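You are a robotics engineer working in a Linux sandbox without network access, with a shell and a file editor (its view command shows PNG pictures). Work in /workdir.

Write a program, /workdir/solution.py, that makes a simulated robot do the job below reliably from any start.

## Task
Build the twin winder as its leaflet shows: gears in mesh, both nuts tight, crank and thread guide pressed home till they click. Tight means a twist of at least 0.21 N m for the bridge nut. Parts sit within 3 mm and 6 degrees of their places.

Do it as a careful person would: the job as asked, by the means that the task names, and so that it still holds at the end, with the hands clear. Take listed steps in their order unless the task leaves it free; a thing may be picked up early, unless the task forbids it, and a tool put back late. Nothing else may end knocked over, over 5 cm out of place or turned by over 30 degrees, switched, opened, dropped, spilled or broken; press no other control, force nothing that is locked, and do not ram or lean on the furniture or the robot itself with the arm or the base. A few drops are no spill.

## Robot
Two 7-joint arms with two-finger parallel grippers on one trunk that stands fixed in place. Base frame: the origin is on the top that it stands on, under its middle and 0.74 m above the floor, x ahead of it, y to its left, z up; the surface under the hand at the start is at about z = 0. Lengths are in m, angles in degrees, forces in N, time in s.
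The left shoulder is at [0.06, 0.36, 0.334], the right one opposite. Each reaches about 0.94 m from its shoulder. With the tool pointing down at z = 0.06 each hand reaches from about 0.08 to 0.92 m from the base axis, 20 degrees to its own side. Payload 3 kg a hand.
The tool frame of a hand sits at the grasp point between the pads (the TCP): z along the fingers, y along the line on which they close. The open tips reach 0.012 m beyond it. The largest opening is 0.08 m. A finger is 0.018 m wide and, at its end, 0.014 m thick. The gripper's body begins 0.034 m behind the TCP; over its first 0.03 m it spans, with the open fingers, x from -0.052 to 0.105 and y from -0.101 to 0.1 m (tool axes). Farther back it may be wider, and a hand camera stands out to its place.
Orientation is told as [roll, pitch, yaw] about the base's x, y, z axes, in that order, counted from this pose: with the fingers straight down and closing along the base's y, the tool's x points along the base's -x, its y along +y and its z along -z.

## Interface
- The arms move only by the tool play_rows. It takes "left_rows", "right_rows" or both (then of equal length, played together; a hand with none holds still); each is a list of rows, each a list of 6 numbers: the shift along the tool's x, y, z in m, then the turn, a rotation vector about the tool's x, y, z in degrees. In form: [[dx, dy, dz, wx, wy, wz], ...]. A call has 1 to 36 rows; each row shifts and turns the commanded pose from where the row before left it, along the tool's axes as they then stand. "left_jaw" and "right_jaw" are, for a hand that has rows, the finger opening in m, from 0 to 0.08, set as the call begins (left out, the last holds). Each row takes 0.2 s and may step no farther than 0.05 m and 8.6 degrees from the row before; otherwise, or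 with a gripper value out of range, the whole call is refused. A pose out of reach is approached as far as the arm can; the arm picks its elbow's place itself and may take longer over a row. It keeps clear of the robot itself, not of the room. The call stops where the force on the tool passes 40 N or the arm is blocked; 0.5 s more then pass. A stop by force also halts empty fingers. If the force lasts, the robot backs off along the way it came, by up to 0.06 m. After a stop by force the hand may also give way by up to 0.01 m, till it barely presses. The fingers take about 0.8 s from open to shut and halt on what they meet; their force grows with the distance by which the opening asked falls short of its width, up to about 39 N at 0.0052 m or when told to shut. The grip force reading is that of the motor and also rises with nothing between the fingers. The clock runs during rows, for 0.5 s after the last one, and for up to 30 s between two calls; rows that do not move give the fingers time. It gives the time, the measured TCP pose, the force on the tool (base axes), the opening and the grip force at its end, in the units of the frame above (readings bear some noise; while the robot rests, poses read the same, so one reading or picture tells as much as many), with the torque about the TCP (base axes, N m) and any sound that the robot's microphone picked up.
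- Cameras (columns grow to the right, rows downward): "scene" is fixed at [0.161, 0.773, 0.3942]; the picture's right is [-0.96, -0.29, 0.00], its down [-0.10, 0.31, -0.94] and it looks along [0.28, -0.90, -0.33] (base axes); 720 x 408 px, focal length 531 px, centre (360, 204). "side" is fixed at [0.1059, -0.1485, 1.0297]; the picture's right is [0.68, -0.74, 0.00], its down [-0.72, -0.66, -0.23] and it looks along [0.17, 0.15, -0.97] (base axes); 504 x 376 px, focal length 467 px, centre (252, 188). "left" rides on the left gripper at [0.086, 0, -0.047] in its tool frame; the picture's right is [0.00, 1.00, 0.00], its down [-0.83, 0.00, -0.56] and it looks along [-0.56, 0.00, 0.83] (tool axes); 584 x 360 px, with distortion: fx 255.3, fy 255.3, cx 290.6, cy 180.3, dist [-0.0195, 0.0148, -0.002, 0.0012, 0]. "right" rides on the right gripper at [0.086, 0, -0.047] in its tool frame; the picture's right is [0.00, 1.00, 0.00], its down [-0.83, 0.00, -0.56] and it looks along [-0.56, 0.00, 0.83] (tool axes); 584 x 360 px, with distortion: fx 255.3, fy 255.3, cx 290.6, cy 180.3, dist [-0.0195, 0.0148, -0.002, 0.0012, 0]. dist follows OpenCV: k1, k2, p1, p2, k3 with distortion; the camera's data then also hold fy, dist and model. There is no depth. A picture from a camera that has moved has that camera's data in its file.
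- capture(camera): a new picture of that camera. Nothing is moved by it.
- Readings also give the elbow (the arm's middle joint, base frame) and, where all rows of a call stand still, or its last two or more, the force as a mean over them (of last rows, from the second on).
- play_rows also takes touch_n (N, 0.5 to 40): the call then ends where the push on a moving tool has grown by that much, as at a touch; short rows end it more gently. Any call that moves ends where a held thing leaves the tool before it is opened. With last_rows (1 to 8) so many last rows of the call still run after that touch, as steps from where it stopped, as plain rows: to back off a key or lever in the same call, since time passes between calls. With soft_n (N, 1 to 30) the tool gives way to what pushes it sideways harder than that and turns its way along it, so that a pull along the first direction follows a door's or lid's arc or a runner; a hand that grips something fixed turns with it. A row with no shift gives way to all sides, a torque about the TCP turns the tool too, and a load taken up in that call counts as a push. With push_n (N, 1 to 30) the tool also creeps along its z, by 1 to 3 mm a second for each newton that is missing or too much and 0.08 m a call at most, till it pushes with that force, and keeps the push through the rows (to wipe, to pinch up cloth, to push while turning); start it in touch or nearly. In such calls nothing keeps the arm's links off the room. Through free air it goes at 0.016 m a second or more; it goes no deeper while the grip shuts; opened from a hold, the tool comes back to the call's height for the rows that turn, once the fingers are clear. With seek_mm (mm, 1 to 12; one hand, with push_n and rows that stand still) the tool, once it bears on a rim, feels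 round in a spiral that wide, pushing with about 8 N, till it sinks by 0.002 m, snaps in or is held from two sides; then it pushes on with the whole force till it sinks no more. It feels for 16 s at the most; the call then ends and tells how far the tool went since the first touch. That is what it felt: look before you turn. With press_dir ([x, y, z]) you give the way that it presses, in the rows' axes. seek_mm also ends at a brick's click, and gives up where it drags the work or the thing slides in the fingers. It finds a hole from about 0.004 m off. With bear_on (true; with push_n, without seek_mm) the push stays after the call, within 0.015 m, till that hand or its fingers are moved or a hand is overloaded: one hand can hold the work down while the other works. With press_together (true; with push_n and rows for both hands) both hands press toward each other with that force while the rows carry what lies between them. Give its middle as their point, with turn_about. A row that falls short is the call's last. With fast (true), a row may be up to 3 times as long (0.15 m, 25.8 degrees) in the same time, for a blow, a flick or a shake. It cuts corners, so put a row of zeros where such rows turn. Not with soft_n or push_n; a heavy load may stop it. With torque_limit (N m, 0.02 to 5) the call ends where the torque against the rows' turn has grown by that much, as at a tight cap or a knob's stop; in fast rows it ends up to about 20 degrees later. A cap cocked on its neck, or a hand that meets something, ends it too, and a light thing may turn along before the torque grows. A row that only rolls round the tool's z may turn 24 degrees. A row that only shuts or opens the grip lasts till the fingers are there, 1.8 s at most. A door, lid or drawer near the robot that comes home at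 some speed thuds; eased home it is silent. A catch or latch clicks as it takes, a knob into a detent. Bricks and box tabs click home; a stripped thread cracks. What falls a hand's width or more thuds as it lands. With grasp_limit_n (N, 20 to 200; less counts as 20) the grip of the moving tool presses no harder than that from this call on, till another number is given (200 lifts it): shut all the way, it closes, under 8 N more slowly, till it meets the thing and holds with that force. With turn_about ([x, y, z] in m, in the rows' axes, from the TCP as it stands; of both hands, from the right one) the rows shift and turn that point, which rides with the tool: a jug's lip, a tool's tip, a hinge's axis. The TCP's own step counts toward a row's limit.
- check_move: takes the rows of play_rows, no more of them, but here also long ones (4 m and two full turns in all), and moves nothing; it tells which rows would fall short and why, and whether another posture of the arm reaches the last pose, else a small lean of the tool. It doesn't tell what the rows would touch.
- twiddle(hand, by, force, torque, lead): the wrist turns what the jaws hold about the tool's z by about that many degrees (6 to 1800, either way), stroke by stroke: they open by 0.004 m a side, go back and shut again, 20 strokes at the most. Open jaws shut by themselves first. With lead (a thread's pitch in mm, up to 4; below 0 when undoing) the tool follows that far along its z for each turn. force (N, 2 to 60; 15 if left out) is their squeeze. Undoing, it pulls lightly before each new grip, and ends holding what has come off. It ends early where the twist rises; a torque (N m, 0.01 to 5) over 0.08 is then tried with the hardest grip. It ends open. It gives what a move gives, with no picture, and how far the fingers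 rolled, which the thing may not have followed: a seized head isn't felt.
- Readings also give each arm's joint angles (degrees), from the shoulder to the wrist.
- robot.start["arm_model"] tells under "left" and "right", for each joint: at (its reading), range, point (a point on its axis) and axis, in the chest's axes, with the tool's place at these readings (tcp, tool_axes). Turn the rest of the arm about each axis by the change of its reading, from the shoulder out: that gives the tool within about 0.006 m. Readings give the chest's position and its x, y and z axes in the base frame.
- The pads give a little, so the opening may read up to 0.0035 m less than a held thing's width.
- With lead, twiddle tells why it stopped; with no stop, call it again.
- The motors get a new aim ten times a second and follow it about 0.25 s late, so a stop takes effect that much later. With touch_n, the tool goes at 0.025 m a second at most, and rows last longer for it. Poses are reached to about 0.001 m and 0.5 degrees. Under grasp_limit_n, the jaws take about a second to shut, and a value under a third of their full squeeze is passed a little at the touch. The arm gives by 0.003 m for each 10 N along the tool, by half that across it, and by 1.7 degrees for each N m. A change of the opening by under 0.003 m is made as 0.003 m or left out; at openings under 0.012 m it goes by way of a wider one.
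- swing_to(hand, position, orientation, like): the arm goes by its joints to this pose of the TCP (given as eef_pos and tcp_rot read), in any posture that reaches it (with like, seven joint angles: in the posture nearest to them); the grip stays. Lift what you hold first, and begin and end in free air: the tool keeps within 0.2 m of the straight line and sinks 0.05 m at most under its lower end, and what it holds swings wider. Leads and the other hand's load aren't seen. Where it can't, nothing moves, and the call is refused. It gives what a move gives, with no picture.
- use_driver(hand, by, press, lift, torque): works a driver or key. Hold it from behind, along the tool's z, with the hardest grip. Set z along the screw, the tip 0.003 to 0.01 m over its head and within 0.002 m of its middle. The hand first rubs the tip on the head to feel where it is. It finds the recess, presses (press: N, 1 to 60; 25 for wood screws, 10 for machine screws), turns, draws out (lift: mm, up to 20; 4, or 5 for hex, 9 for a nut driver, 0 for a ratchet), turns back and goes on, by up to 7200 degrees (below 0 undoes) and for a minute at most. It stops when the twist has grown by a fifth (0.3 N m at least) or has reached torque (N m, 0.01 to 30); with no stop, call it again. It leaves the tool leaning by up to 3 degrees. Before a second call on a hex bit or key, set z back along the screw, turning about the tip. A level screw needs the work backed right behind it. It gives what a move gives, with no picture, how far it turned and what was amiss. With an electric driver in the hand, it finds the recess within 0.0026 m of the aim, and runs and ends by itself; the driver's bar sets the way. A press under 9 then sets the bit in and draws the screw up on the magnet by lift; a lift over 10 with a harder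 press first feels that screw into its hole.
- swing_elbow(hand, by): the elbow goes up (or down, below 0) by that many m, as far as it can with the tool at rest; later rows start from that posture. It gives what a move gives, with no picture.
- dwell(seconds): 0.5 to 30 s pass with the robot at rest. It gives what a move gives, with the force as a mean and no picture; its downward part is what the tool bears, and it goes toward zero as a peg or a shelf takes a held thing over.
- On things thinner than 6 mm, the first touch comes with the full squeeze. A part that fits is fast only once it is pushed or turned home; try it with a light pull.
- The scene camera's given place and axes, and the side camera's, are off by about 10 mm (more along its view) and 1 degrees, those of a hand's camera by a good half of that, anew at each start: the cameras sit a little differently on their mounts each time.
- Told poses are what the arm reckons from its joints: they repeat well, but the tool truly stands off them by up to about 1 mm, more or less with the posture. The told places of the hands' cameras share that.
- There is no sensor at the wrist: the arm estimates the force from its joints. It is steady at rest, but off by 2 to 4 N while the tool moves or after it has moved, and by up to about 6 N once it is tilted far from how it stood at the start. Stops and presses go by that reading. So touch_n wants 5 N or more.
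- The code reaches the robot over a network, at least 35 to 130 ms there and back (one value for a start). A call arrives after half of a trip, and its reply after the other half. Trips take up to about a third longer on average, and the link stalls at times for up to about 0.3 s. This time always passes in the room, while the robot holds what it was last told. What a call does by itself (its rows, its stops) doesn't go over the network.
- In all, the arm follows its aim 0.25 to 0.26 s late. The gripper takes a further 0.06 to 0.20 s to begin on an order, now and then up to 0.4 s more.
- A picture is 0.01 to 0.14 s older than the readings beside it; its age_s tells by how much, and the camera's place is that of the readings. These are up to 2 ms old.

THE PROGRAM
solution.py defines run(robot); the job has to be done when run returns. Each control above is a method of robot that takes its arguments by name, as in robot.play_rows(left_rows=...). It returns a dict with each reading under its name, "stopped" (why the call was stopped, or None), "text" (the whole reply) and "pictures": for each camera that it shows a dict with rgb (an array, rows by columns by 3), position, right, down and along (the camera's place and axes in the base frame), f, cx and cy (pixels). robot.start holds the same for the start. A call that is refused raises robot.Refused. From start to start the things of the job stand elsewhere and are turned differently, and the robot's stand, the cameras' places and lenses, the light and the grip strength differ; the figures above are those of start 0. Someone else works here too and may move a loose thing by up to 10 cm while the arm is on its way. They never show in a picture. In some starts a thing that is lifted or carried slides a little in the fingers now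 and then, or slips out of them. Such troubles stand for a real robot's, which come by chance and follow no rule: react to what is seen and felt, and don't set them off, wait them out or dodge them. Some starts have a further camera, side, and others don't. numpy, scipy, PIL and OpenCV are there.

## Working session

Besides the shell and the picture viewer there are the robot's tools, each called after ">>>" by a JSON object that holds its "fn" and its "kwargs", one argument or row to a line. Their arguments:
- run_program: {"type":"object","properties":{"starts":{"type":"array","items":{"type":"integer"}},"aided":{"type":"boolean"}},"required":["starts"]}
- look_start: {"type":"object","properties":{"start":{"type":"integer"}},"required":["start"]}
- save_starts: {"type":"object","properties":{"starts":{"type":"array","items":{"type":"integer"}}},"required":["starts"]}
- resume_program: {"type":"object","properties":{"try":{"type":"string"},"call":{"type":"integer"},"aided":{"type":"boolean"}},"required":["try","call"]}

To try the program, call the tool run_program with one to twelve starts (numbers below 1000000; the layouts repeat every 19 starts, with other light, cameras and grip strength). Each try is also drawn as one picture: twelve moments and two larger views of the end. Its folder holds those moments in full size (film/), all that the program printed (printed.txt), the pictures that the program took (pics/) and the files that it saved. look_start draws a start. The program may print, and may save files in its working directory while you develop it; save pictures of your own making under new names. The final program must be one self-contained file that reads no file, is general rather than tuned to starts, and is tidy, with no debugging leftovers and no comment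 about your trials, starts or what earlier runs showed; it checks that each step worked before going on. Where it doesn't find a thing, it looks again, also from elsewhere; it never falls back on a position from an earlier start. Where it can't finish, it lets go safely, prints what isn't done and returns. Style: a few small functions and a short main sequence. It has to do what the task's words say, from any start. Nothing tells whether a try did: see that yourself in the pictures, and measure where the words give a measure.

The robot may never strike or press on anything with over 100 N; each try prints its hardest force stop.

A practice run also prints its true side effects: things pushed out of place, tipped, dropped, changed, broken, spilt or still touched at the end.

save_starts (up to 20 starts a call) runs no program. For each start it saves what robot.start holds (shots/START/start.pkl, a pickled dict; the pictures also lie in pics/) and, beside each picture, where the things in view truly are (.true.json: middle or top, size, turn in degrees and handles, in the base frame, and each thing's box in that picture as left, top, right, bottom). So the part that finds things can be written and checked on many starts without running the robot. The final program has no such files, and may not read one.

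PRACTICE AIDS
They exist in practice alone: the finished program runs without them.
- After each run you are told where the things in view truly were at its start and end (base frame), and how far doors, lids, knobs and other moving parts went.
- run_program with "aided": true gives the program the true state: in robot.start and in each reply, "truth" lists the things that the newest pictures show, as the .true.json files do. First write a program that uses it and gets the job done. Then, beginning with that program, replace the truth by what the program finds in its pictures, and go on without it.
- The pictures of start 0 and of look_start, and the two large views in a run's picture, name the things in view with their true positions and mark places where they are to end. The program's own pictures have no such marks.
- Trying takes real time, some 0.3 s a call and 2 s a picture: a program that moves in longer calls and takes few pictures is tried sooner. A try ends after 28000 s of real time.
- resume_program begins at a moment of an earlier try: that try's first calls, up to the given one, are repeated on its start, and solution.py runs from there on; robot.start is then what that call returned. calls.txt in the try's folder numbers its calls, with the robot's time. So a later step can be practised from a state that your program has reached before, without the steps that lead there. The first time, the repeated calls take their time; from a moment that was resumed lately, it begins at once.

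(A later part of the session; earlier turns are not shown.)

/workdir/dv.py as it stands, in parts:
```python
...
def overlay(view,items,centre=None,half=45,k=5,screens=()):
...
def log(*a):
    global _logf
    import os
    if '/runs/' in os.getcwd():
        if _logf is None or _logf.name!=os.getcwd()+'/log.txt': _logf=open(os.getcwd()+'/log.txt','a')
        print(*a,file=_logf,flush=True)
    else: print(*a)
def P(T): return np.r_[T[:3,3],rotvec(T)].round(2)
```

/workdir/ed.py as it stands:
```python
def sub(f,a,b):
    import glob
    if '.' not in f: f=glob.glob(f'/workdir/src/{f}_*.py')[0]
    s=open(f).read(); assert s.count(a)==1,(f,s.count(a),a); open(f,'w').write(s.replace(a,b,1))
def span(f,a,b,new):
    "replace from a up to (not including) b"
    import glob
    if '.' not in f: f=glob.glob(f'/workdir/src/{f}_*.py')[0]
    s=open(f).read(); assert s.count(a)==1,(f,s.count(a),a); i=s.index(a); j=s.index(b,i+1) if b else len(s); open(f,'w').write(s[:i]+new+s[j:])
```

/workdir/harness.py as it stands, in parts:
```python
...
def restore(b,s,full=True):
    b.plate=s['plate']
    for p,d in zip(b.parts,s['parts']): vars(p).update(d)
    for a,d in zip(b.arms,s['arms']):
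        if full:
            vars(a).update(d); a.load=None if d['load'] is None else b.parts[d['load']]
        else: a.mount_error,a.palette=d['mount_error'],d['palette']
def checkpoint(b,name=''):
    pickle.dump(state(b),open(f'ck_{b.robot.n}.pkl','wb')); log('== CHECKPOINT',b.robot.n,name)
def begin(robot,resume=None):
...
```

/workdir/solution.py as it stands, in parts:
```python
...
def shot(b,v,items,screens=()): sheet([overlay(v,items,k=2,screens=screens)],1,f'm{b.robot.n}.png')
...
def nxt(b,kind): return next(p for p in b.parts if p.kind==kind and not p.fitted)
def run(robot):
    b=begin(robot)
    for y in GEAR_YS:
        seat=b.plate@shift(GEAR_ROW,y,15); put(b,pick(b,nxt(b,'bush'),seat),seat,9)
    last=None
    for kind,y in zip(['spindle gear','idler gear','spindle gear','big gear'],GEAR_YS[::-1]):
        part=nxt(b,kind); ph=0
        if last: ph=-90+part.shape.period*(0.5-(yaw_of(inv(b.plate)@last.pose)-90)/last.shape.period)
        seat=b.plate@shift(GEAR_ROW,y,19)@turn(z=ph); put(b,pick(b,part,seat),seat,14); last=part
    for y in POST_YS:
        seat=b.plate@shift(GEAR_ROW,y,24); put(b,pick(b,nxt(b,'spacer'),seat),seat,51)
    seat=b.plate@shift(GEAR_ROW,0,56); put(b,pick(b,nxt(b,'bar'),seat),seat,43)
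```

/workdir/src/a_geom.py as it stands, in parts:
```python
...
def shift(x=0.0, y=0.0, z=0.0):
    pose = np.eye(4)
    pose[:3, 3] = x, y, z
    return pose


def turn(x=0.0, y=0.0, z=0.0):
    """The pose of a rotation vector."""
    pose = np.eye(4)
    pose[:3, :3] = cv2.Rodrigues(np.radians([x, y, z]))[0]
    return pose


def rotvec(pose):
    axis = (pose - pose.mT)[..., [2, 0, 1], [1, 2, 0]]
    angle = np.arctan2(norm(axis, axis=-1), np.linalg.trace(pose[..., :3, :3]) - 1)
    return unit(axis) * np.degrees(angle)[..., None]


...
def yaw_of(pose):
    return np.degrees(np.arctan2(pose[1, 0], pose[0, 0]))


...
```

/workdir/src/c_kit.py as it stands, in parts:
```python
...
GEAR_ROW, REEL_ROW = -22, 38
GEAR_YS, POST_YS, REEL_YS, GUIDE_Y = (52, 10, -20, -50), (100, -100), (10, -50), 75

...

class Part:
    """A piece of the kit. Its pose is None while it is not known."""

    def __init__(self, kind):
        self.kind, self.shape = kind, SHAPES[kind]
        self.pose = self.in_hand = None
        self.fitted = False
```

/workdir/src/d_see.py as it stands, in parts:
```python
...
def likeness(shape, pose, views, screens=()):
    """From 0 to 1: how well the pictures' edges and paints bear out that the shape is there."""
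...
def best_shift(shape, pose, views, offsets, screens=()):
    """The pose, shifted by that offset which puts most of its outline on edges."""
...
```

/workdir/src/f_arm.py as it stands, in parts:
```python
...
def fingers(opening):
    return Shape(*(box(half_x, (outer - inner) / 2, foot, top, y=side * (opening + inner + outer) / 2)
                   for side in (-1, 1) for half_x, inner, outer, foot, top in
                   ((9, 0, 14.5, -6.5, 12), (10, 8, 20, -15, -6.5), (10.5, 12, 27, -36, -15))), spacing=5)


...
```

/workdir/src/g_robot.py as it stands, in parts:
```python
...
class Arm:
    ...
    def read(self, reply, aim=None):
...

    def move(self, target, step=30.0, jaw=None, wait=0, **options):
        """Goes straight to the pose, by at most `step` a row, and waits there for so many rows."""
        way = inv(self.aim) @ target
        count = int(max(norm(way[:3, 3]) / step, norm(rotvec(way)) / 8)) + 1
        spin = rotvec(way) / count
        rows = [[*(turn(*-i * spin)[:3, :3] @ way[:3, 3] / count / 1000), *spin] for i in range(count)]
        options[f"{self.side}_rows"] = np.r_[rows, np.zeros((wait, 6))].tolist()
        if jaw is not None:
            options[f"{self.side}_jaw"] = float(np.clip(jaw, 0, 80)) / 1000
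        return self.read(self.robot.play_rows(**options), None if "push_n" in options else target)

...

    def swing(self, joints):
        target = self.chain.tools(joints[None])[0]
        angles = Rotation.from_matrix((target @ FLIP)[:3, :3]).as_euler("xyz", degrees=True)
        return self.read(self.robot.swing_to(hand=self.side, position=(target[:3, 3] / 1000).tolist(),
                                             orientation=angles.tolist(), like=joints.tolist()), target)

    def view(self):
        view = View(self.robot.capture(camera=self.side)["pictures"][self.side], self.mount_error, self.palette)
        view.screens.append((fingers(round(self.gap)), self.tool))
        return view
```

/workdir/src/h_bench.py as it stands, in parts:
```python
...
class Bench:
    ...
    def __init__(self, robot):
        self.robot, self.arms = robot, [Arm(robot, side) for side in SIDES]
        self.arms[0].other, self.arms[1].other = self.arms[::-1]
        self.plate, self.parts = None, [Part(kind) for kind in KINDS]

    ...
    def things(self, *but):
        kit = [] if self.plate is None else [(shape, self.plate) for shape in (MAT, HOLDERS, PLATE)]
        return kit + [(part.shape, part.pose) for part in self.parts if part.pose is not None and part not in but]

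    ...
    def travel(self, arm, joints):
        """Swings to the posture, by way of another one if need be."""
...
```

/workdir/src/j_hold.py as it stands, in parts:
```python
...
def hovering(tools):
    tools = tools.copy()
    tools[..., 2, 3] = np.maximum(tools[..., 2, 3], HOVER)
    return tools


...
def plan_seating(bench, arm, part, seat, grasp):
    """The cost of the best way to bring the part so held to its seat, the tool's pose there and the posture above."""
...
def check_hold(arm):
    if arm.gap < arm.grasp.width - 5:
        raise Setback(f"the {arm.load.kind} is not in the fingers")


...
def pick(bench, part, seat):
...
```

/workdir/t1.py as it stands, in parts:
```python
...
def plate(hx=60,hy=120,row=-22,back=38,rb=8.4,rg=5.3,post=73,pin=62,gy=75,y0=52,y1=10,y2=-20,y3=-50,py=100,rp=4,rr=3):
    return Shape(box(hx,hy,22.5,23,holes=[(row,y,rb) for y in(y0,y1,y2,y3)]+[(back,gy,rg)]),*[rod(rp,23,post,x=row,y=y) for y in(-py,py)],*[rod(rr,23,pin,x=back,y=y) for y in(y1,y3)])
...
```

```bash
cd /workdir && ./lg 2 011 | grep -v "^part" | awk '/^put/{p=1} p{print} /seated/{p=0}' | grep -v "swing\|_jaw" | cut -c1-210
```

```text
put bush 0.1 [318.32 31.86 37.8 -58.78 170.12 -0.03]
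 #11 t17.8 play_ r [318.6 31.5 52.5] F [0.7, -1.7, -0.1] gap 14.9 
 measure hand [ 0.25 -0.34 0.01 0.01 0.08 0. ] plate [-0.06 -0. ] 0.68
== CHECKPOINT 12 above bush
 want [318.34 31.7 37.15]
 #13 t19.0 play_ r [318.5 31.2 47.8] F [-1.1, -0.6, -1.3] gap 14.9 
 #14 t19.8 play_ r [318.5 31.3 48. ] F [-1.0, -0.7, -1.5] gap 14.9 
 #15 t20.6 play_ r [317.3 32.4 47.8] F [-0.1, -0.4, -1.6] gap 14.9 
 #16 t21.3 play_ r [318.4 31.5 47.8] F [-0.5, 0.8, -1.8] gap 14.9 
 #17 t23.4 play_ r {touch_n: 7} [317.8 31.6 37.3] F [-1.1, -1.3, 1.6] gap 14.9 STOP 7: touch
 z 15.445726277459677 seat 15.295351909928552
 #19 t25.8 play_ r [318.3 30.9 87.6] F [2.5, 1.0, 0.7] gap 22.8 
 seated [-0.01 -0.01 -1.26 0. -0. -0. ]
put bush 0.2 [ 318.18 -10.14 37.81 75.57 -163.36 0.03]
 #32 t44.9 play_ r [318.1 -9.8 54.5] F [-1.0, 0.3, -2.0] gap 14.9 
 measure hand [ 0.16 0.11 0. 0.01 -0.4 0.02] plate [ 0.18 -0.16] 0.69
== CHECKPOINT 33 above bush
 want [318.27 -9.86 38.62]
 #34 t46.1 play_ r [318.2 -9.8 49.3] F [-0.4, 0.9, -1.5] gap 14.9 
 #35 t47.8 play_ r {touch_n: 7} [318.2 -9.7 44.5] F [0.6, -0.6, -0.2] gap 14.9 STOP 6: touch
 z 21.187046927800456 seat 15.30764546445739
 #37 t50.1 play_ r [318.3 -9.8 94.6] F [0.5, -0.6, -0.3] gap 22.8 
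 seated [ 0.01 0.03 1.42 -0. 0. -0. ]
put bush 0.1 [318.07 -40.14 37.82 158.69 84.91 -0. ]
 #51 t75.1 play_ l [318. -40.5 54.1] F [0.7, 1.3, -0.3] gap 15.0 
 measure hand [ 0.08 0.16 0. -0.01 -0.18 0. ] plate [0.27 0.48] 0.66
== CHECKPOINT 52 above bush
 want [318.2 -39.79 38.18]
 #53 t76.4 play_ l [318.1 -40.1 49.2] F [-0.1, 1.3, 0.4] gap 15.0 
 #54 t77.2 play_ l [318.2 -39.2 49.2] F [-0.1, 0.7, 0.7] gap 15.0 
 #55 t78.0 play_ l [318. -39.8 49.1] F [0.6, 0.8, 0.8] gap 15.0 
 #56 t79.4 play_ l {touch_n: 7} [318.4 -39.7 46.4] F [0.7, 1.7, 2.3] gap 15.0 STOP 4: touch
 z 23.535274395910132 seat 15.316426574835134
 #57 t90.2 play_ l {push_n: 10, seek_mm: 3} [317. -38.9 41.6] F [0.9, 0.8, 1.7] gap 15.0 went: [-0.0014, 0.0009, -0.0043] | STOP 4: it sank and bears again, or is held from two sides
 z 18.746431098238304 [-1.2 0.89]
 #59 t92.1 play_ l [316.8 -38.7 92.1] F [0.0, 3.1, -1.4] gap 22.9 
 seated [-0. 0.01 -0.21 -0. -0. 0. ]
put bush 0.4 [ 317.97 -70.14 37.83 72.77 -164.63 0.03]
 #72 t114.0 play_ r [318. -70.1 53.8] F [-0.9, 0.9, 0.9] gap 14.9 
 measure hand [-0.71 -0.41 -0. 0. -0.04 0.01] plate [-0.4 -0.2] 0.71
== CHECKPOINT 73 above bush
 want [316.95 -70.74 38.11]
 #74 t115.3 play_ r [317.2 -70.3 49.2] F [0.1, -0.4, -0.1] gap 14.9 
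 #75 t116.1 play_ r [317.2 -71.2 48.9] F [0.1, -0.3, -1.1] gap 14.9 
 #76 t116.9 play_ r [316.2 -71.2 48.9] F [-0.4, -1.4, -1.2] gap 14.9 
 #77 t117.6 play_ r [317.2 -70.6 49.1] F [-1.0, -1.0, -1.9] gap 14.9 
 #78 t119.8 play_ r {touch_n: 7} [317.1 -70.3 37.2] F [0.1, -0.5, -0.2] gap 14.9 STOP 7: touch
 z 14.421525482742108 seat 15.325207685212874
 #80 t121.8 play_ r [316.8 -70.5 86.9] F [0.6, 0.4, -0.6] gap 22.8 
 seated [-0.04 -0.02 -0.91 0. -0. 0. ]
put spindle gear 0.4 [317.97 -70.14 55.33 -30.59 177.38 -0.03]
 #93 t140.5 play_ r [318.8 -70.2 76.2] F [0.0, -0.2, -0.7] gap 14.7 
 measure hand [-0.88 -0.36 -0.01 -0.02 0.14 0.08] plate [-0.11 -0.2 ] 0.68
== CHECKPOINT 94 above spindle gear
 want [317.39 -70.34 55.08]
 #95 t141.8 play_ r [317.7 -70. 71.4] F [-0.7, 0.5, -0.5] gap 14.7 
 #96 t142.6 play_ r [317.5 -70.1 71. ] F [-0.3, 1.1, 0.0] gap 14.7 
 #97 t143.4 play_ r [317.6 -70.1 71.1] F [-0.3, 1.1, -0.1] gap 14.7 
 #98 t144.2 play_ r [316.4 -71.2 71. ] F [0.0, -0.2, -0.4] gap 14.7 
 #99 t146.7 play_ r {touch_n: 7} [317.2 -70.4 54.5] F [0.8, -1.9, 4.6] gap 14.7 
 z 18.748728562327415 seat 19.325207488176595
 #101 t149.1 play_ r [317.1 -71. 102.1] F [0.6, -0.8, -0.3] gap 21.7 
 seated [-0.01 -0.05 -1.52 0. -0. 0.28]
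put idler gear 0.2 [ 318.07 -40.14 55.32 78.69 -161.88 0.03]
 #114 t168.0 play_ r [318.3 -40.6 75.9] F [-0.2, -0.4, -0.2] gap 14.7 
 measure hand [ 0.48 -0.03 0. 0. 0.15 -0.38] plate [-0.44 -0.11] 0.58
== CHECKPOINT 115 above idler gear
 want [317.86 -39.93 55.39]
 #116 t169.4 play_ r [318.2 -39.8 71.4] F [-0.2, -1.2, -0.2] gap 14.7 
 #117 t170.2 play_ r [318.3 -39.9 71.4] F [-0.3, -1.1, -0.2] gap 14.7 
 #118 t171.0 play_ r [317. -40.1 71.5] F [-0.2, -0.9, 0.0] gap 14.7 
 #119 t171.7 play_ r [318.1 -39.8 71.4] F [-0.2, 0.0, 1.0] gap 14.7 
 #120 t173.9 play_ r {touch_n: 7} [317.4 -40.1 59.5] F [-1.3, -1.2, 0.2] gap 14.7 STOP 8: touch
 z 23.428981834356954 seat 19.31642637779885
 #122 t176.4 play_ r [317.6 -40. 109.5] F [0.8, 0.6, -0.4] gap 21.7 
 seated [-0.02 0.11 -0.09 -0.01 -0. -0.32]
put spindle gear 0.2 [ 318.17 -10.14 55.31 105.89 -145.55 0.03]
 #135 t196.2 play_ r [317.8 -10.3 76.5] F [0.3, -0.8, -0.7] gap 14.7 
 measure hand [-0.86 0.35 -0.01 0.01 0.13 -0.01] plate [-0.71 0.16] 0.66
== CHECKPOINT 136 above spindle gear
 want [317.33 -11.12 55.52]
 #137 t197.7 play_ r [317.4 -10.6 72.3] F [0.5, 0.3, 1.7] gap 14.7 
 #138 t198.5 play_ r [317.7 -11.1 71.9] F [1.7, 2.2, 0.1] gap 14.7 
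 #139 t199.3 play_ r [317.7 -11.1 71.9] F [1.7, 2.2, 0.0] gap 14.7 
 #140 t200.0 play_ r [316.6 -11.9 71.4] F [2.0, 1.2, 0.3] gap 14.7 
 #141 t201.8 play_ r {touch_n: 7} [317. -11.2 65.7] F [-0.7, -0.4, 0.2] gap 14.7 STOP 6: touch
 z 29.484638883679395 seat 19.307645267421112
 #143 t203.7 play_ r [315.8 -12.3 116. ] F [-0.3, -0.9, -2.4] gap 21.7 
 seated [-0.02 0.03 0.45 -0. -0. -0.41]
put big gear 0.1 [ 318.31 31.87 71.3 100.57 -149.27 0.03]
 #158 t229.5 play_ r [319.5 31.3 91.8] F [0.1, -0.9, -1.4] gap 7.9 
 measure hand [-0.32 -0.33 -0.02 0.03 -0.3 -0.81] plate [-0.49 -0.09] 0.66
== CHECKPOINT 159 above big gear
 want [317.86 31.57 70.99]
 #160 t231.0 play_ r [318.7 32. 88.1] F [-0.5, -0.6, 3.0] gap 7.9 
 #161 t231.7 play_ r [318.2 30.8 88. ] F [-0.5, 0.0, 2.4] gap 7.9 
 #162 t232.6 play_ r [317.4 31.7 87.1] F [-0.1, -0.5, -0.7] gap 7.9 
 #163 t233.4 play_ r [317.5 31.6 87.1] F [0.0, -0.7, -1.0] gap 7.9 
 #164 t236.1 play_ r {touch_n: 7} [317.4 31.8 70.6] F [-0.3, -1.0, -1.5] gap 7.9 STOP 10: touch
 z 18.907000060891612 seat 19.295351712892273
 #166 t238.8 play_ r [317.1 31.8 120.3] F [-0.4, -1.2, -0.7] gap 14.9 
 seated [-0.06 -0.11 -0.53 0.01 -0. 0.54]
put spacer 0.5 [318.48 79.86 52.28 176.6 34.74 0. ]
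 #181 t262.6 play_ l [319.3 79.9 109.6] F [-0.3, 1.2, 1.3] gap 17.3 
 measure hand [-0.88 0.84 0. -0.01 -0.79 -0.12] plate [-0.49 0.53] 0.45
== CHECKPOINT 182 above spacer
 want [319.55 81.42 52.11]
 #183 t264.0 play_ l [319.2 80.7 105.4] F [0.5, 0.7, 0.3] gap 17.3 
 #184 t264.8 play_ l [320.1 81.7 105.2] F [0.5, 0.8, 0.1] gap 17.3 
 #185 t265.5 play_ l [320. 81.7 105.2] F [0.5, 0.7, 0.2] gap 17.3 
 #186 t266.3 play_ l [318.9 81.8 105.3] F [1.1, 1.1, -0.4] gap 17.3 
 #187 t272.6 play_ l {touch_n: 7} [319.6 80.9 52.9] F [0.7, 1.2, 0.7] gap 17.3 STOP 28: touch
 z 25.085501011118374 seat 24.28130168999254
 #189 t275.0 play_ l [319.5 81.2 103.1] F [0.7, 0.2, -0.6] gap 25.2 
 seated [-0.01 0.03 -1.07 -0. 0. -0. ]
put spacer 0.1 [ 317.8 -120.14 52.34 56.59 170.86 -0.02]
 #202 t295.3 play_ l [ 318.1 -120.1 109.7] F [1.2, 0.6, 0.4] gap 17.1 
 measure hand [ 0.77 0.63 0.01 0.01 -0.3 0.04] plate [-0.42 0.9 ] 0.29
== CHECKPOINT 203 above spacer
 want [ 318.07 -119.99 52.2 ]
 #204 t296.6 play_ l [ 318.1 -120.3 104.7] F [0.7, 1.6, 0.5] gap 17.1 
 #205 t297.4 play_ l [ 318. -120.1 104.6] F [0.6, 1.5, 0.5] gap 17.1 
 #206 t298.7 play_ l {touch_n: 7} [ 318.1 -120.2 103.8] F [0.3, 1.6, 1.6] gap 17.1 STOP 3: touch
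 z 75.93907221751546 seat 24.33984242584415
 #207 t303.5 play_ l {push_n: 10, seek_mm: 3} [ 317. -119.6 52.7] F [1.0, 2.3, 1.6] gap 17.1 went: [-0.001, 0.0007, -0.051] | STOP 4: it sank and bears again, or is held from two sides
 z 24.83292782113613 [-1.07 0.39]
 #209 t305.4 play_ l [ 316.5 -119.4 102.9] F [0.3, 2.0, -0.4] gap 25.0 
 seated [-0.11 0.12 0.03 -0. -0. 0. ]
put bar 0.6 [316.72 -40.13 69.16 120.58 120.17 13.68]
 #222 t323.4 play_ l [316.4 -40.4 119.3] F [0.1, 1.9, -0.4] gap 32.3 
 measure hand [ 0.49 0.41 0.03 0.03 -0.04 -0.26] plate [-0.63 0.82] 0.78
== CHECKPOINT 223 above bar
 want [315.46 -39.52 69.41]
 #224 t325.0 play_ l [315.5 -40.1 114.8] F [0.5, 1.0, -0.7] gap 32.3 
 #225 t325.7 play_ l [315.4 -39.2 114.9] F [0.5, 0.2, -2.0] gap 32.3 
 #226 t326.5 play_ l [315.4 -39.2 114.4] F [0.5, 0.2, -1.8] gap 32.3 
 #227 t327.3 play_ l [315.5 -40.2 113.9] F [-0.2, 1.0, -1.7] gap 32.3 
 #228 t330.2 play_ l {touch_n: 7} [315.7 -40.2 96.3] F [0.6, 1.7, -1.6] gap 32.3 STOP 12: touch
 z 83.12772942341017 seat 56.31057048162812
 #230 t332.2 play_ l [316.1 -39.5 145.8] F [-0.1, 1.6, -1.1] gap 39.3 
 seated [-0.27 -0.02 1.31 0. -0. -0.48]
```

```bash
cd /workdir && ./lg 2 011 | grep CHECK | tr '\n' ' ' | sed 's/== CHECKPOINT//g'; cp solution.py s_test1.py; python3 - <<'E'
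s=open('solution.py').read()
s=s[:s.index('def run(')]+'''def run(robot):
    b=begin(robot,('011_start2',33)); arm=b.arms[1]; part=arm.load
    tool=arm.tool.copy(); tool[:3,3]=318.27,-9.86,49.6
    arm.move(tool)
    for f in (7,12,17,22,28):
        arm.move(shift(z=-16)@tool,step=2,touch_n=f); log('z',(arm.tool@part.in_hand)[2,3],arm.reply['right_wrist_torque'])
    v=b.view(arm); shot(b,v,[(part.shape,arm.tool@part.in_hand),(PLATE,b.plate)])
'''
open('solution.py','w').write(s)
E
```

```text
 12 above bush  21 done bush  33 above bush  39 done bush  52 above bush  61 done bush  73 above bush  82 done bush  94 above spindle gear  103 done spindle gear  115 above idler gear  124 done idler gear  136 above spindle gear  145 done spindle gear  159 above big gear  168 done big gear  182 above spacer  191 done spacer  203 above spacer  211 done spacer  223 above bar  232 done bar 
```

>>> {"fn": "resume_program", "kwargs": {
  "try": "011_start2",
  "call": 33
}}

```text
start 2: the program ran to its end; ended at 53 s after 7 calls; force stops 0; side effects: tw bush1 is still touched; picture: runs/012_start2/film.png
truly, at the start (base frame, m): brass bush middle [0.244, 0.044, 0.018], turned 140.0 degrees; brass bush middle [0.484, 0.204, 0.018], turned 130.0 degrees; brass bush middle [0.297, 0.148, 0.018], turned 36.0 degrees; brass bush middle [0.425, -0.142, 0.018], turned -48.0 degrees; big gear middle [0.163, 0.228, 0.04], turned 89.0 degrees; spindle gear middle [0.383, 0.318, 0.042], turned 52.0 degrees; idler gear middle [0.14, 0.128, 0.025], turned -56.0 degrees; spindle gear middle [0.452, 0.286, 0.042], turned 78.0 degrees; bridge bar middle [0.465, -0.02, 0.023], turned -90.0 degrees; spacer tube middle [0.212, -0.037, 0.025], turned -25.0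 degrees; red thread bobbin middle [0.295, -0.25, 0.016], turned -90.0 degrees; red thread reel middle [0.25, -0.315, 0.033], turned -90.0 degrees; spacer tube middle [0.261, -0.185, 0.025], turned -113.0 degrees; green thread bobbin middle [0.183, -0.281, 0.012], turned -177.0 degrees; green thread reel middle [0.32, -0.371, 0.033], turned 111.0 degrees; bridge nut middle [0.356, -0.213, 0.016], turned -166.0 degrees
truly, at the end (base frame, m): brass bush middle [0.244, 0.044, 0.018], turned 140.0 degrees; brass bush middle [0.319, -0.009, 0.026], turned -172.0 degrees; brass bush middle [0.318, 0.032, 0.024], turned 22.0 degrees; brass bush middle [0.425, -0.142, 0.018], turned -48.0 degrees; big gear middle [0.163, 0.228, 0.04], turned 89.0 degrees; spindle gear middle [0.383, 0.318, 0.042], turned 52.0 degrees; idler gear middle [0.14, 0.128, 0.025], turned -56.0 degrees; spindle gear middle [0.452, 0.286, 0.042], turned 78.0 degrees; bridge bar middle [0.465, -0.02, 0.023], turned -90.0 degrees; spacer tube middle [0.212, -0.037, 0.025], turned -25.0 degrees; red thread bobbin middle [0.295, -0.25, 0.016], turned -90.0 degrees; red thread reel middle [0.25, -0.315, 0.033], turned -90.0 degrees; spacer tube middle [0.261, -0.185, 0.025], turned -114.0 degrees; green thread bobbin middle [0.183, -0.281, 0.012], turned -177.0 degrees; green thread reel middle [0.32, -0.371, 0.033], turned 111.0 degrees; bridge nut middle [0.356, -0.213, 0.016], turned -166.0 degrees
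```

```bash
cd /workdir && ./lg 2 | cut -c1-200
```

```text
/workdir/runs/012_start2
 #34 t45.7 play_ r [318.2 -9.9 49.8] F [0.5, -0.6, -1.0] gap 14.9 
 #35 t47.3 play_ r {touch_n: 7} [318.2 -9.8 44.4] F [1.2, -0.3, -2.4] gap 14.9 STOP 5: touch
z 21.087046927800454 [-0.11, -0.08, 0.13]
 #36 t48.8 play_ r {touch_n: 12} [318.3 -9.8 44. ] F [1.4, -1.3, -0.4] gap 14.9 STOP 4: touch
z 20.687046927800456 [-0.07, 0.02, 0.14]
 #37 t50.4 play_ r {touch_n: 17} [318.5 -9.5 42.7] F [0.3, -2.3, 0.5] gap 14.9 STOP 5: touch
z 19.38704692780046 [-0.02, -0.03, 0.16]
 #38 t52.0 play_ r {touch_n: 22} [318.4 -9.7 40.4] F [-3.0, -4.1, 17.0] gap 14.9 
z 17.08610968543406 [-0.1, 0.0, 0.13]
 #39 t52.7 play_ r {touch_n: 28} [318.5 -9.7 40.4] F [-2.9, -4.0, 16.8] gap 14.9 
z 17.08610968543406 [-0.08, 0.05, 0.14]
```

```bash
cd /workdir && python3 - <<'E'
s=open('solution.py').read()
s=s[:s.index('def run(')]+'''def run(robot):
    b=begin(robot,('011_start2',33)); arm=b.arms[1]; part=arm.load
    def z(t): log('   ',t,'z',round((arm.tool@part.in_hand)[2,3],1),arm.reply['right_wrist_torque'],arm.reply['right_tcp_rot'])
    tool=arm.tool.copy(); tool[:3,3]=318.27,-9.86,49.6
    for dx,dy in ((0,0),(-.8,0),(.8,0),(0,.8),(0,-.8)):
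        t=shift(dx,dy)@tool
        arm.move(t,step=1,touch_n=5); arm.move(t)
        arm.move(shift(z=-20)@t,step=2,touch_n=8); z((dx,dy))
    arm.move(tool); arm.move(shift(z=-20)@tool,step=2,touch_n=8); z(0)
    for a in (20,-40,20):
        arm.move(arm.aim@turn(z=a),push_n=8); z(a)
    arm.move(arm.aim,wait=10,push_n=28); z(28)
    arm.move(arm.aim,wait=10,push_n=10,soft_n=2); z('soft')
    v=b.view(arm); shot(b,v,[(part.shape,arm.tool@part.in_hand),(PLATE,b.plate)])
    arm.move(tool,step=1,touch_n=5)
'''
open('solution.py','w').write(s)
E
```

```text
(no output)
```

>>> {"fn": "resume_program", "kwargs": {
  "try": "011_start2",
  "call": 33
}}

```text
start 2: the program ran to its end; ended at 77 s after 24 calls; force stops 0; side effects: tw base is still touched; tw bush1 is still touched; picture: runs/013_start2/film.png
truly, at the start (base frame, m): brass bush middle [0.244, 0.044, 0.018], turned 140.0 degrees; brass bush middle [0.484, 0.204, 0.018], turned 130.0 degrees; brass bush middle [0.297, 0.148, 0.018], turned 36.0 degrees; brass bush middle [0.425, -0.142, 0.018], turned -48.0 degrees; big gear middle [0.163, 0.228, 0.04], turned 89.0 degrees; spindle gear middle [0.383, 0.318, 0.042], turned 52.0 degrees; idler gear middle [0.14, 0.128, 0.025], turned -56.0 degrees; spindle gear middle [0.452, 0.286, 0.042], turned 78.0 degrees; bridge bar middle [0.465, -0.02, 0.023], turned -90.0 degrees; spacer tube middle [0.212, -0.037, 0.025], turned -25.0 degrees; red thread bobbin middle [0.295, -0.25, 0.016], turned -90.0 degrees; red thread reel middle [0.25, -0.315, 0.033], turned -90.0 degrees; spacer tube middle [0.261, -0.185, 0.025], turned -113.0 degrees; green thread bobbin middle [0.183, -0.281, 0.012], turned -177.0 degrees; green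 thread reel middle [0.32, -0.371, 0.033], turned 111.0 degrees; bridge nut middle [0.356, -0.213, 0.016], turned -166.0 degrees
truly, at the end (base frame, m): brass bush middle [0.244, 0.044, 0.018], turned 140.0 degrees; brass bush middle [0.318, -0.01, 0.024], turned -173.0 degrees; brass bush middle [0.319, 0.032, 0.024], turned 22.0 degrees; brass bush middle [0.425, -0.142, 0.018], turned -48.0 degrees; big gear middle [0.163, 0.228, 0.04], turned 89.0 degrees; spindle gear middle [0.383, 0.318, 0.042], turned 52.0 degrees; idler gear middle [0.14, 0.128, 0.025], turned -56.0 degrees; spindle gear middle [0.452, 0.286, 0.042], turned 78.0 degrees; bridge bar middle [0.465, -0.02, 0.023], turned -90.0 degrees; spacer tube middle [0.212, -0.037, 0.025], turned -25.0 degrees; red thread bobbin middle [0.295, -0.25, 0.016], turned -90.0 degrees; spacer tube middle [0.261, -0.185, 0.025], turned -113.0 degrees; green thread bobbin middle [0.183, -0.281, 0.012], turned -177.0 degrees; bridge nut middle [0.418, -0.241, 0.016], turned -115.0 degrees; thread guide middle [0.485, -0.357, 0.017], turned -108.0 degrees; winder base middle [0.34, -0.02, 0.043], turned -90.0 degrees
```

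```bash
cd /workdir && ./lg 2 | cut -c1-200
```

```text
/workdir/runs/013_start2
 #34 t46.7 play_ r {touch_n: 5} [318.1 -10. 49.7] F [0.8, 0.5, -1.3] gap 14.9 
 #35 t47.5 play_ r [318.1 -9.9 49.9] F [0.7, 0.5, -1.4] gap 14.9 
 #36 t49.2 play_ r {touch_n: 8} [318.4 -9.5 44.6] F [0.4, -0.3, -0.6] gap 14.9 STOP 6: touch
 (0, 0) z 21.3 [-0.19, -0.15, -0.04] [-0.3, -0.1, 49.5]
 #37 t50.5 play_ r {touch_n: 5} [318.4 -9.4 44.6] F [0.2, -0.6, -0.8] gap 14.9 STOP 4: touch
 #38 t51.3 play_ r [317.4 -11.1 50. ] F [-0.6, -0.9, -1.9] gap 14.9 
 #39 t53.0 play_ r {touch_n: 8} [318. -10. 44.8] F [0.2, -0.8, 0.0] gap 14.9 STOP 6: touch
 (-0.8, 0) z 21.5 [-0.13, -0.11, -0.03] [-0.3, -0.1, 49.5]
 #40 t54.1 play_ r {touch_n: 5} [318. -10. 44.8] F [0.1, -1.0, 0.3] gap 14.9 STOP 2: touch
 #41 t54.9 play_ r [318.7 -10.7 49.4] F [0.1, -0.6, 0.1] gap 14.9 
 #42 t56.5 play_ r {touch_n: 8} [318.3 -10.1 44.5] F [-0.1, -0.9, 0.3] gap 14.9 STOP 5: touch
 (0.8, 0) z 21.2 [-0.18, -0.12, -0.08] [-0.3, -0.6, 49.4]
 #43 t57.7 play_ r {touch_n: 5} [318.3 -10.1 44.5] F [0.3, -0.8, -0.7] gap 14.9 STOP 3: touch
 #44 t58.5 play_ r [318.5 -9.5 49.7] F [-0.1, -0.7, -0.6] gap 14.9 
 #45 t59.9 play_ r {touch_n: 8} [318.6 -9.5 47.5] F [-1.9, -1.3, 1.0] gap 14.9 STOP 4: touch
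 (0, 0.8) z 24.2 [-0.08, -0.03, 0.08] [-0.3, 0.1, 49.5]
 #46 t61.0 play_ r {touch_n: 5} [318.6 -10.1 49.6] F [0.3, -0.8, -1.0] gap 14.9 
 #47 t61.8 play_ r [318.6 -10.1 49.5] F [0.3, -0.8, -1.0] gap 14.9 
 #48 t63.5 play_ r {touch_n: 8} [318.4 -10.2 44.6] F [0.8, 0.7, 0.2] gap 14.9 STOP 5: touch
 (0, -0.8) z 21.3 [-0.22, 0.14, 0.11] [-0.2, 0.1, 49.5]
 #49 t64.2 play_ r [318.1 -10.6 49.9] F [-0.1, 0.3, -1.3] gap 14.9 
 #50 t65.9 play_ r {touch_n: 8} [318.1 -10.1 44.4] F [0.2, -0.4, -0.3] gap 14.9 STOP 6: touch
 0 z 21.1 [-0.07, 0.11, 0.06] [-0.3, -0.6, 49.5]
 #51 t67.1 play_ r {push_n: 8} [318.5 -10.1 42.5] F [-0.5, -1.8, 5.3] gap 14.9 
 20 z 19.2 [0.12, 0.01, 0.12] [-0.2, -0.7, 29.7]
 #52 t68.7 play_ r {push_n: 8} [318.3 -10.3 38.7] F [0.1, 0.0, 0.3] gap 14.9 
 -40 z 15.4 [-0.13, -0.07, -0.18] [-0.5, -0.6, 69.3]
 #53 t69.8 play_ r {push_n: 8} [318.3 -9.6 37.9] F [-0.7, -1.6, 8.0] gap 14.9 
 20 z 14.6 [0.03, 0.05, 0.19] [-0.5, -0.7, 50.0]
 #54 t72.6 play_ r {push_n: 28} [318.4 -9.5 37.5] F [-5.2, -7.8, 28.1] gap 14.9 
 28 z 14.2 [0.03, 0.17, 0.12] [-0.3, -0.8, 49.7]
 #55 t75.4 play_ r {push_n: 10, soft_n: 2} [318.4 -9.5 37.5] F [1.2, 0.0, 10.1] gap 14.9 
 soft z 14.2 [0.1, 0.11, 0.08] [-0.3, -0.9, 49.6]
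 #57 t77.0 play_ r {touch_n: 5} [318.4 -9.6 37.5] F [3.4, 0.9, 0.5] gap 14.9 STOP 3: touch
```

View /workdir/runs/011_start2/m223.png

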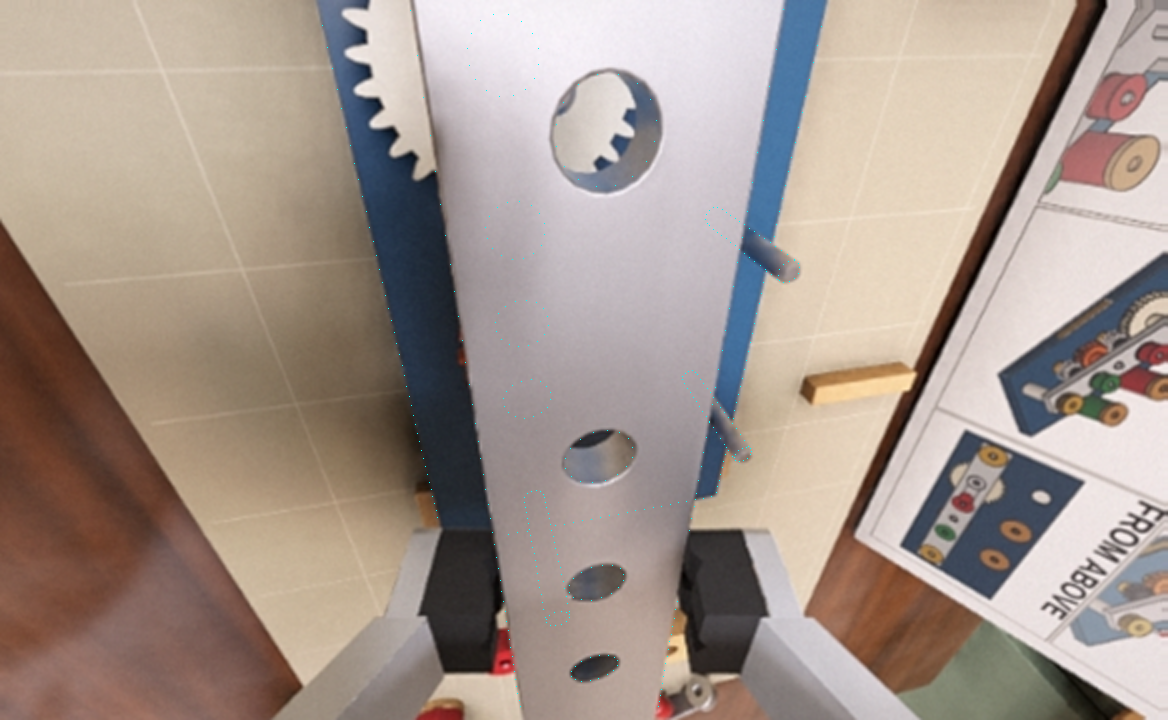

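View /workdir/runs/011_start2/m159.png

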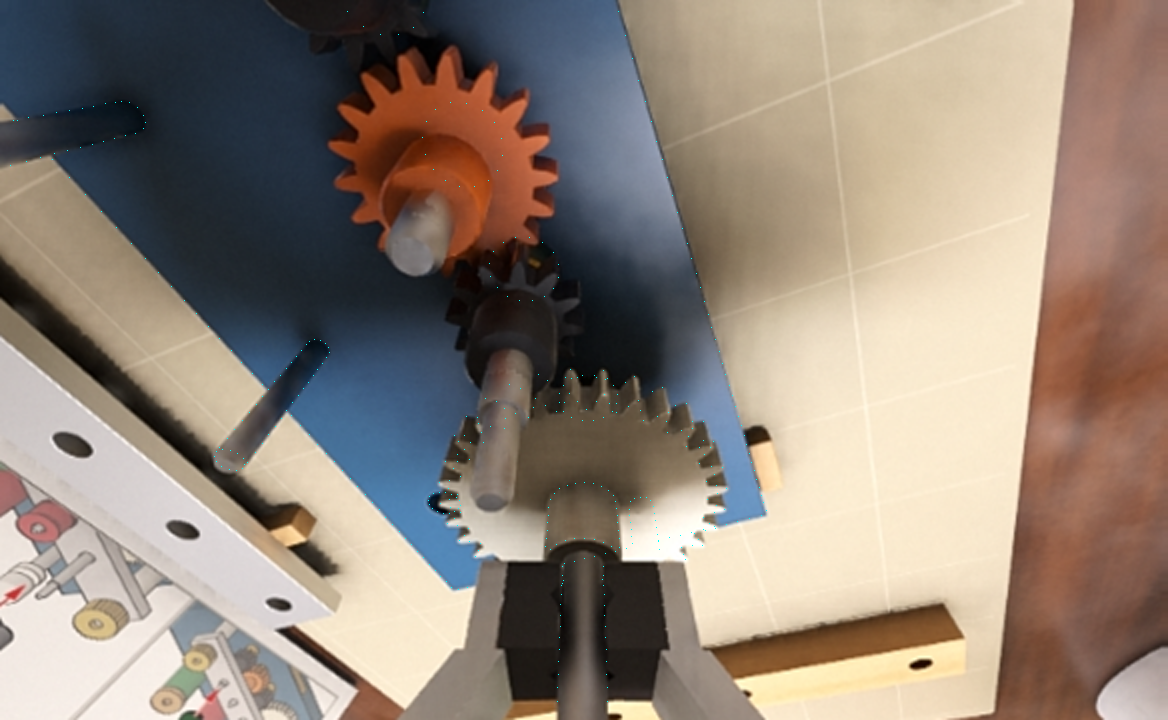

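```bash
cd /workdir && cp -r src src_old1 && python3 - <<'E'
from ed import *
span('g','    def move(self','    def swing(self','''    def move(self, *targets, step=30.0, jaw=None, wait=0, **options):
        """Goes straight from pose to pose, by at most `step` a row, and waits at the last for so many rows."""
        rows = []
        for start, end in itertools.pairwise([self.aim, *targets]):
            way = inv(start) @ end
            count = int(max(norm(way[:3, 3]) / step, norm(rotvec(way)) / min(8, 2 * step))) + 1
            spin = rotvec(way) / count
            rows += [[*(turn(*-i * spin)[:3, :3] @ way[:3, 3] / count / 1000), *spin] for i in range(count)]
        options[f"{self.side}_rows"] = np.r_[rows, np.zeros((wait, 6))].tolist()
        if jaw is not None:
            options[f"{self.side}_jaw"] = float(np.clip(jaw, 0, 80)) / 1000
        if "push_n" in options:
            options["press_dir"] = (-self.aim[2, :3]).tolist()
        return self.read(self.robot.play_rows(**options), None if "push_n" in options else targets[-1])

''')
span('c','KINDS = ','\n\nclass Part','''# The leaflet's order, with the place of each part's foot.
STEPS = [*(("bush", shift(GEAR_ROW, y, 15)) for y in GEAR_YS),
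         *((f"{kind} gear", shift(GEAR_ROW, y, 19)) for kind, y in zip(("spindle", "idler", "spindle", "big"), GEAR_YS)),
         *(("spacer", shift(GEAR_ROW, y, 25)) for y in POST_YS),
         ("bar", shift(GEAR_ROW, 0, 57)),
         *(("nut", shift(GEAR_ROW, y, 65)) for y in POST_YS),
         ("guide", shift(REEL_ROW, GUIDE_Y, 12)),
         *((f"{colour} reel", shift(REEL_ROW, y, 24)) for colour, y in zip(("red", "green"), REEL_YS)),
         *((f"{colour} bobbin", shift(GEAR_ROW, y, 68)) for colour, y in zip(("red", "green"), REEL_YS)),
         ("crank", shift(GEAR_ROW, GEAR_YS[-1], 89) @ turn(z=-90))]
''')
sub('c','(52, 10, -20, -50), (100','(-50, -20, 10, 52), (100')
sub('h','[Part(kind) for kind in KINDS]','[Part(kind) for kind, _ in STEPS]')
sub('harness.py',"    for p,d in zip(b.parts,s['parts']): vars(p).update(d)","    for p,d in zip(b.parts,s['parts']): vars(p).update(d); p.shape=SHAPES[p.kind]")
E
cat >> dv.py <<'E'
def shot(b,v,items,screens=()):
    cv2.imwrite(f'm{b.robot.n}.jpg',overlay(v,items,k=2,screens=screens)[...,::-1],[cv2.IMWRITE_JPEG_QUALITY,92])
E
cat > src/k_seat.py <<'E'

# ---------------------------------------------------------------- putting a part in its place


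@dataclass
class Fit:
    """How far above its seat a part first meets its mate, and the push (N) and twist that work it home."""
    entry: float
    push: float
    twist: float


FITS = {"bush": Fit(9, 20, 8), "gear": Fit(14, 7, 4), "spacer": Fit(50, 12, 6), "bar": Fit(42, 12, 0.4),
        "nut": Fit(10, 6, 0), "guide": Fit(12, 28, 4), "reel": Fit(41, 10, 6), "bobbin": Fit(16, 12, 6),
        "crank": Fit(10, 28, 4)}


def fit_of(part):
    return FITS[part.kind.split()[-1]]


def sight_load(arm, view):
    """Learns how the part sits in the fingers. One view tells its height poorly, so small changes of that are ignored."""
    part, held = arm.load, arm.tool @ arm.load.in_hand

    def slid(x, _=None):
        return shift(*x[:3]) @ arm.tool @ turn(*x[3:]) @ part.in_hand

    found = fit(part.shape, [view], slid, [3, 3, 3, 1, 3, 3], [6, 4, 3, 2, 2])
    log("  free", found)
    if abs(found[2]) < 1.8:
        found = fit(part.shape, [view], slid, [3, 3, 0.1, 0.5, 2, 3], [3, 2, 2], start=found)
    part.in_hand = inv(arm.tool) @ slid(found)
    log("  hand", found, round(likeness(part.shape, arm.tool @ part.in_hand, [view]), 2))


def sight_plate(bench, view, screens=()):
    """The plate's pose as this view has it."""
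    def moved(x, _=None):
        return bench.plate @ shift(*x[:2]) @ turn(z=x[2])

    found = fit(PLATE, [view], moved, [2, 2, 0.5], [5, 3, 2, 2], [*bench.things()[3:], *screens])
    log("  plate", found)
    return moved(found)


def enter(bench, arm, place):
    part, way = arm.load, fit_of(arm.load)
    arm.move(shift(z=way.entry + 10) @ bench.plate @ place @ inv(part.in_hand))
    check_hold(arm)
    view = bench.view(arm)
    sight_load(arm, view)
    seat = sight_plate(bench, view, [(part.shape, arm.tool @ part.in_hand)]) @ place
    shot(bench, view, [(part.shape, arm.tool @ part.in_hand), (PLATE, seat @ inv(place))])
    tool = seat @ inv(part.in_hand)
    log("  want", tool[:3, 3])
    arm.move(shift(z=way.entry + 4) @ tool, shift(z=-4) @ tool, step=3, touch_n=7)
    log("  height", round((arm.tool - tool)[2, 3], 1))
    if (arm.tool - tool)[2, 3] > way.entry - 2:
        arm.move(arm.aim, wait=3, push_n=10, seek_mm=3)
        log("  height", round((arm.tool - tool)[2, 3], 1))
    return (arm.tool - tool)[2, 3]


def work_home(arm):
    held, way = arm.tool @ arm.load.in_hand, fit_of(arm.load)
    twists = [held @ turn(z=way.twist * side) @ inv(arm.load.in_hand) for side in (1, -1, 1, -1, 0)]
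    arm.move(*twists, step=2, wait=3, push_n=way.push)
    log("  foot", (arm.tool @ arm.load.in_hand)[:3, 3])


def release(arm):
    part, arm.load = arm.load, None
    part.pose = arm.tool @ part.in_hand
    arm.move(arm.aim, jaw=arm.grasp.width + 7)
    arm.move(arm.tool @ shift(z=-45))
E
cat > solution.py <<'E'
import sys
sys.path.insert(0,'/workdir')
from harness import *
def put(b,arm,place):
    part=arm.load
    c,tool,q=plan_seating(b,arm,part,b.plate@place,arm.grasp); log('put',part.kind,round(c,1),P(tool))
    b.travel(arm,q); place=inv(b.plate)@tool@inv(arm.grasp.tool); arm.place=place; checkpoint(b,'above '+part.kind)
    h=enter(b,arm,place)
    if part.kind=='nut':
        checkpoint(b,'nut on')
        for i in range(3):
            arm.read(b.robot.twiddle(hand=arm.side,by=720,lead=1.5,torque=0.3)); log(arm.reply['text'][-500:])
    elif h>0.8: work_home(arm)
    release(arm); part.fitted=True
    v=b.view(arm); seat=sight_plate(b,v)@place; scr=b.things(part)
    pose=best_shift(part.shape,seat,[v],np.arange(-2,15,.5)[:,None]*[0,0,1],scr); log('  seated',(pose-seat)[2,3],round(likeness(part.shape,pose,[v],scr),2),round(likeness(part.shape,seat,[v],scr),2))
    shot(b,v,[(part.shape,pose)],scr); part.pose=b.plate@place
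    arm.move(hovering(arm.aim)); checkpoint(b,'done '+part.kind)
def nxt(b,kind): return next(p for p in b.parts if p.kind==kind and not p.fitted)
def run(robot):
    b=begin(robot); last=None
    for kind,place in STEPS[:12]:
        part=nxt(b,kind)
        if 'gear' in kind:
            if last: place=place@turn(z=-90+part.shape.period*(0.5-(yaw_of(inv(b.plate)@last.pose)-90)/last.shape.period))
            last=part
        put(b,pick(b,part,b.plate@place),place)
E
cat > lgs <<'E'
#!/bin/bash
/workdir/lg "$@" | grep -v "^part" | awk '/^put/{p=1} p{print} /seated/{p=0}' | grep -v "swing\|_jaw\|play_ [lr] \[" | cut -c1-${W:-200}
E
chmod +x lgs
```

```text
(no output)
```

>>> {"fn": "run_program", "kwargs": {
  "starts": [2]
}}

```text
start 2: the program crashed; ended at 215 s after 133 calls; force stops 1, the hardest at 40 N; side effects: none; picture: runs/014_start2/film.png
truly, at the start (base frame, m): brass bush middle [0.244, 0.044, 0.018], turned 140.0 degrees; brass bush middle [0.484, 0.204, 0.018], turned 130.0 degrees; brass bush middle [0.297, 0.148, 0.018], turned 36.0 degrees; brass bush middle [0.425, -0.142, 0.018], turned -48.0 degrees; big gear middle [0.163, 0.228, 0.04], turned 89.0 degrees; spindle gear middle [0.383, 0.318, 0.042], turned 52.0 degrees; idler gear middle [0.14, 0.128, 0.025], turned -56.0 degrees; spindle gear middle [0.452, 0.286, 0.042], turned 78.0 degrees; bridge bar middle [0.465, -0.02, 0.023], turned -90.0 degrees; spacer tube middle [0.212, -0.037, 0.025], turned -25.0 degrees; red thread bobbin middle [0.295, -0.25, 0.016], turned -90.0 degrees; red thread reel middle [0.25, -0.315, 0.033], turned -90.0 degrees; spacer tube middle [0.261, -0.185, 0.025], turned -113.0 degrees; green thread bobbin middle [0.183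, -0.281, 0.012], turned -177.0 degrees; green thread reel middle [0.32, -0.371, 0.033], turned 111.0 degrees; bridge nut middle [0.356, -0.213, 0.016], turned -166.0 degrees
truly, at the end (base frame, m): brass bush middle [0.317, 0.032, 0.024], turned 114.0 degrees; brass bush middle [0.318, -0.04, 0.024], turned -174.0 degrees; brass bush middle [0.318, -0.07, 0.025], turned 10.0 degrees; brass bush middle [0.318, -0.011, 0.025], turned 10.0 degrees; big gear middle [0.163, 0.228, 0.04], turned 89.0 degrees; spindle gear middle [0.318, -0.011, 0.053], turned 59.0 degrees; idler gear middle [0.318, -0.04, 0.044], turned -40.0 degrees; spindle gear middle [0.319, -0.069, 0.053], turned -57.0 degrees; bridge bar middle [0.465, -0.02, 0.023], turned -90.0 degrees; spacer tube middle [0.212, -0.037, 0.025], turned -25.0 degrees; red thread bobbin middle [0.295, -0.25, 0.016], turned -90.0 degrees; red thread reel middle [0.25, -0.315, 0.033], turned -90.0 degrees; spacer tube middle [0.261, -0.185, 0.025], turned -114.0 degrees; green thread bobbin middle [0.183, -0.281, 0.012], turned -177.0 degrees; green thread reel middle [0.32, -0.371, 0.033], turned 111.0 degrees; bridge nut middle [0.356, -0.213, 0.016], turned -166.0 degrees
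Traceback (most recent call last):
  File "solution.py", line 27, in run
    put(b,pick(b,part,b.plate@place),place)
          ~~~~^^^^^^^^^^^^^^^^^^^^^^
  File "<string>", line 1051, in pick
  File "<string>", line 735, in travel
dv.Setback: the right arm found no way
```

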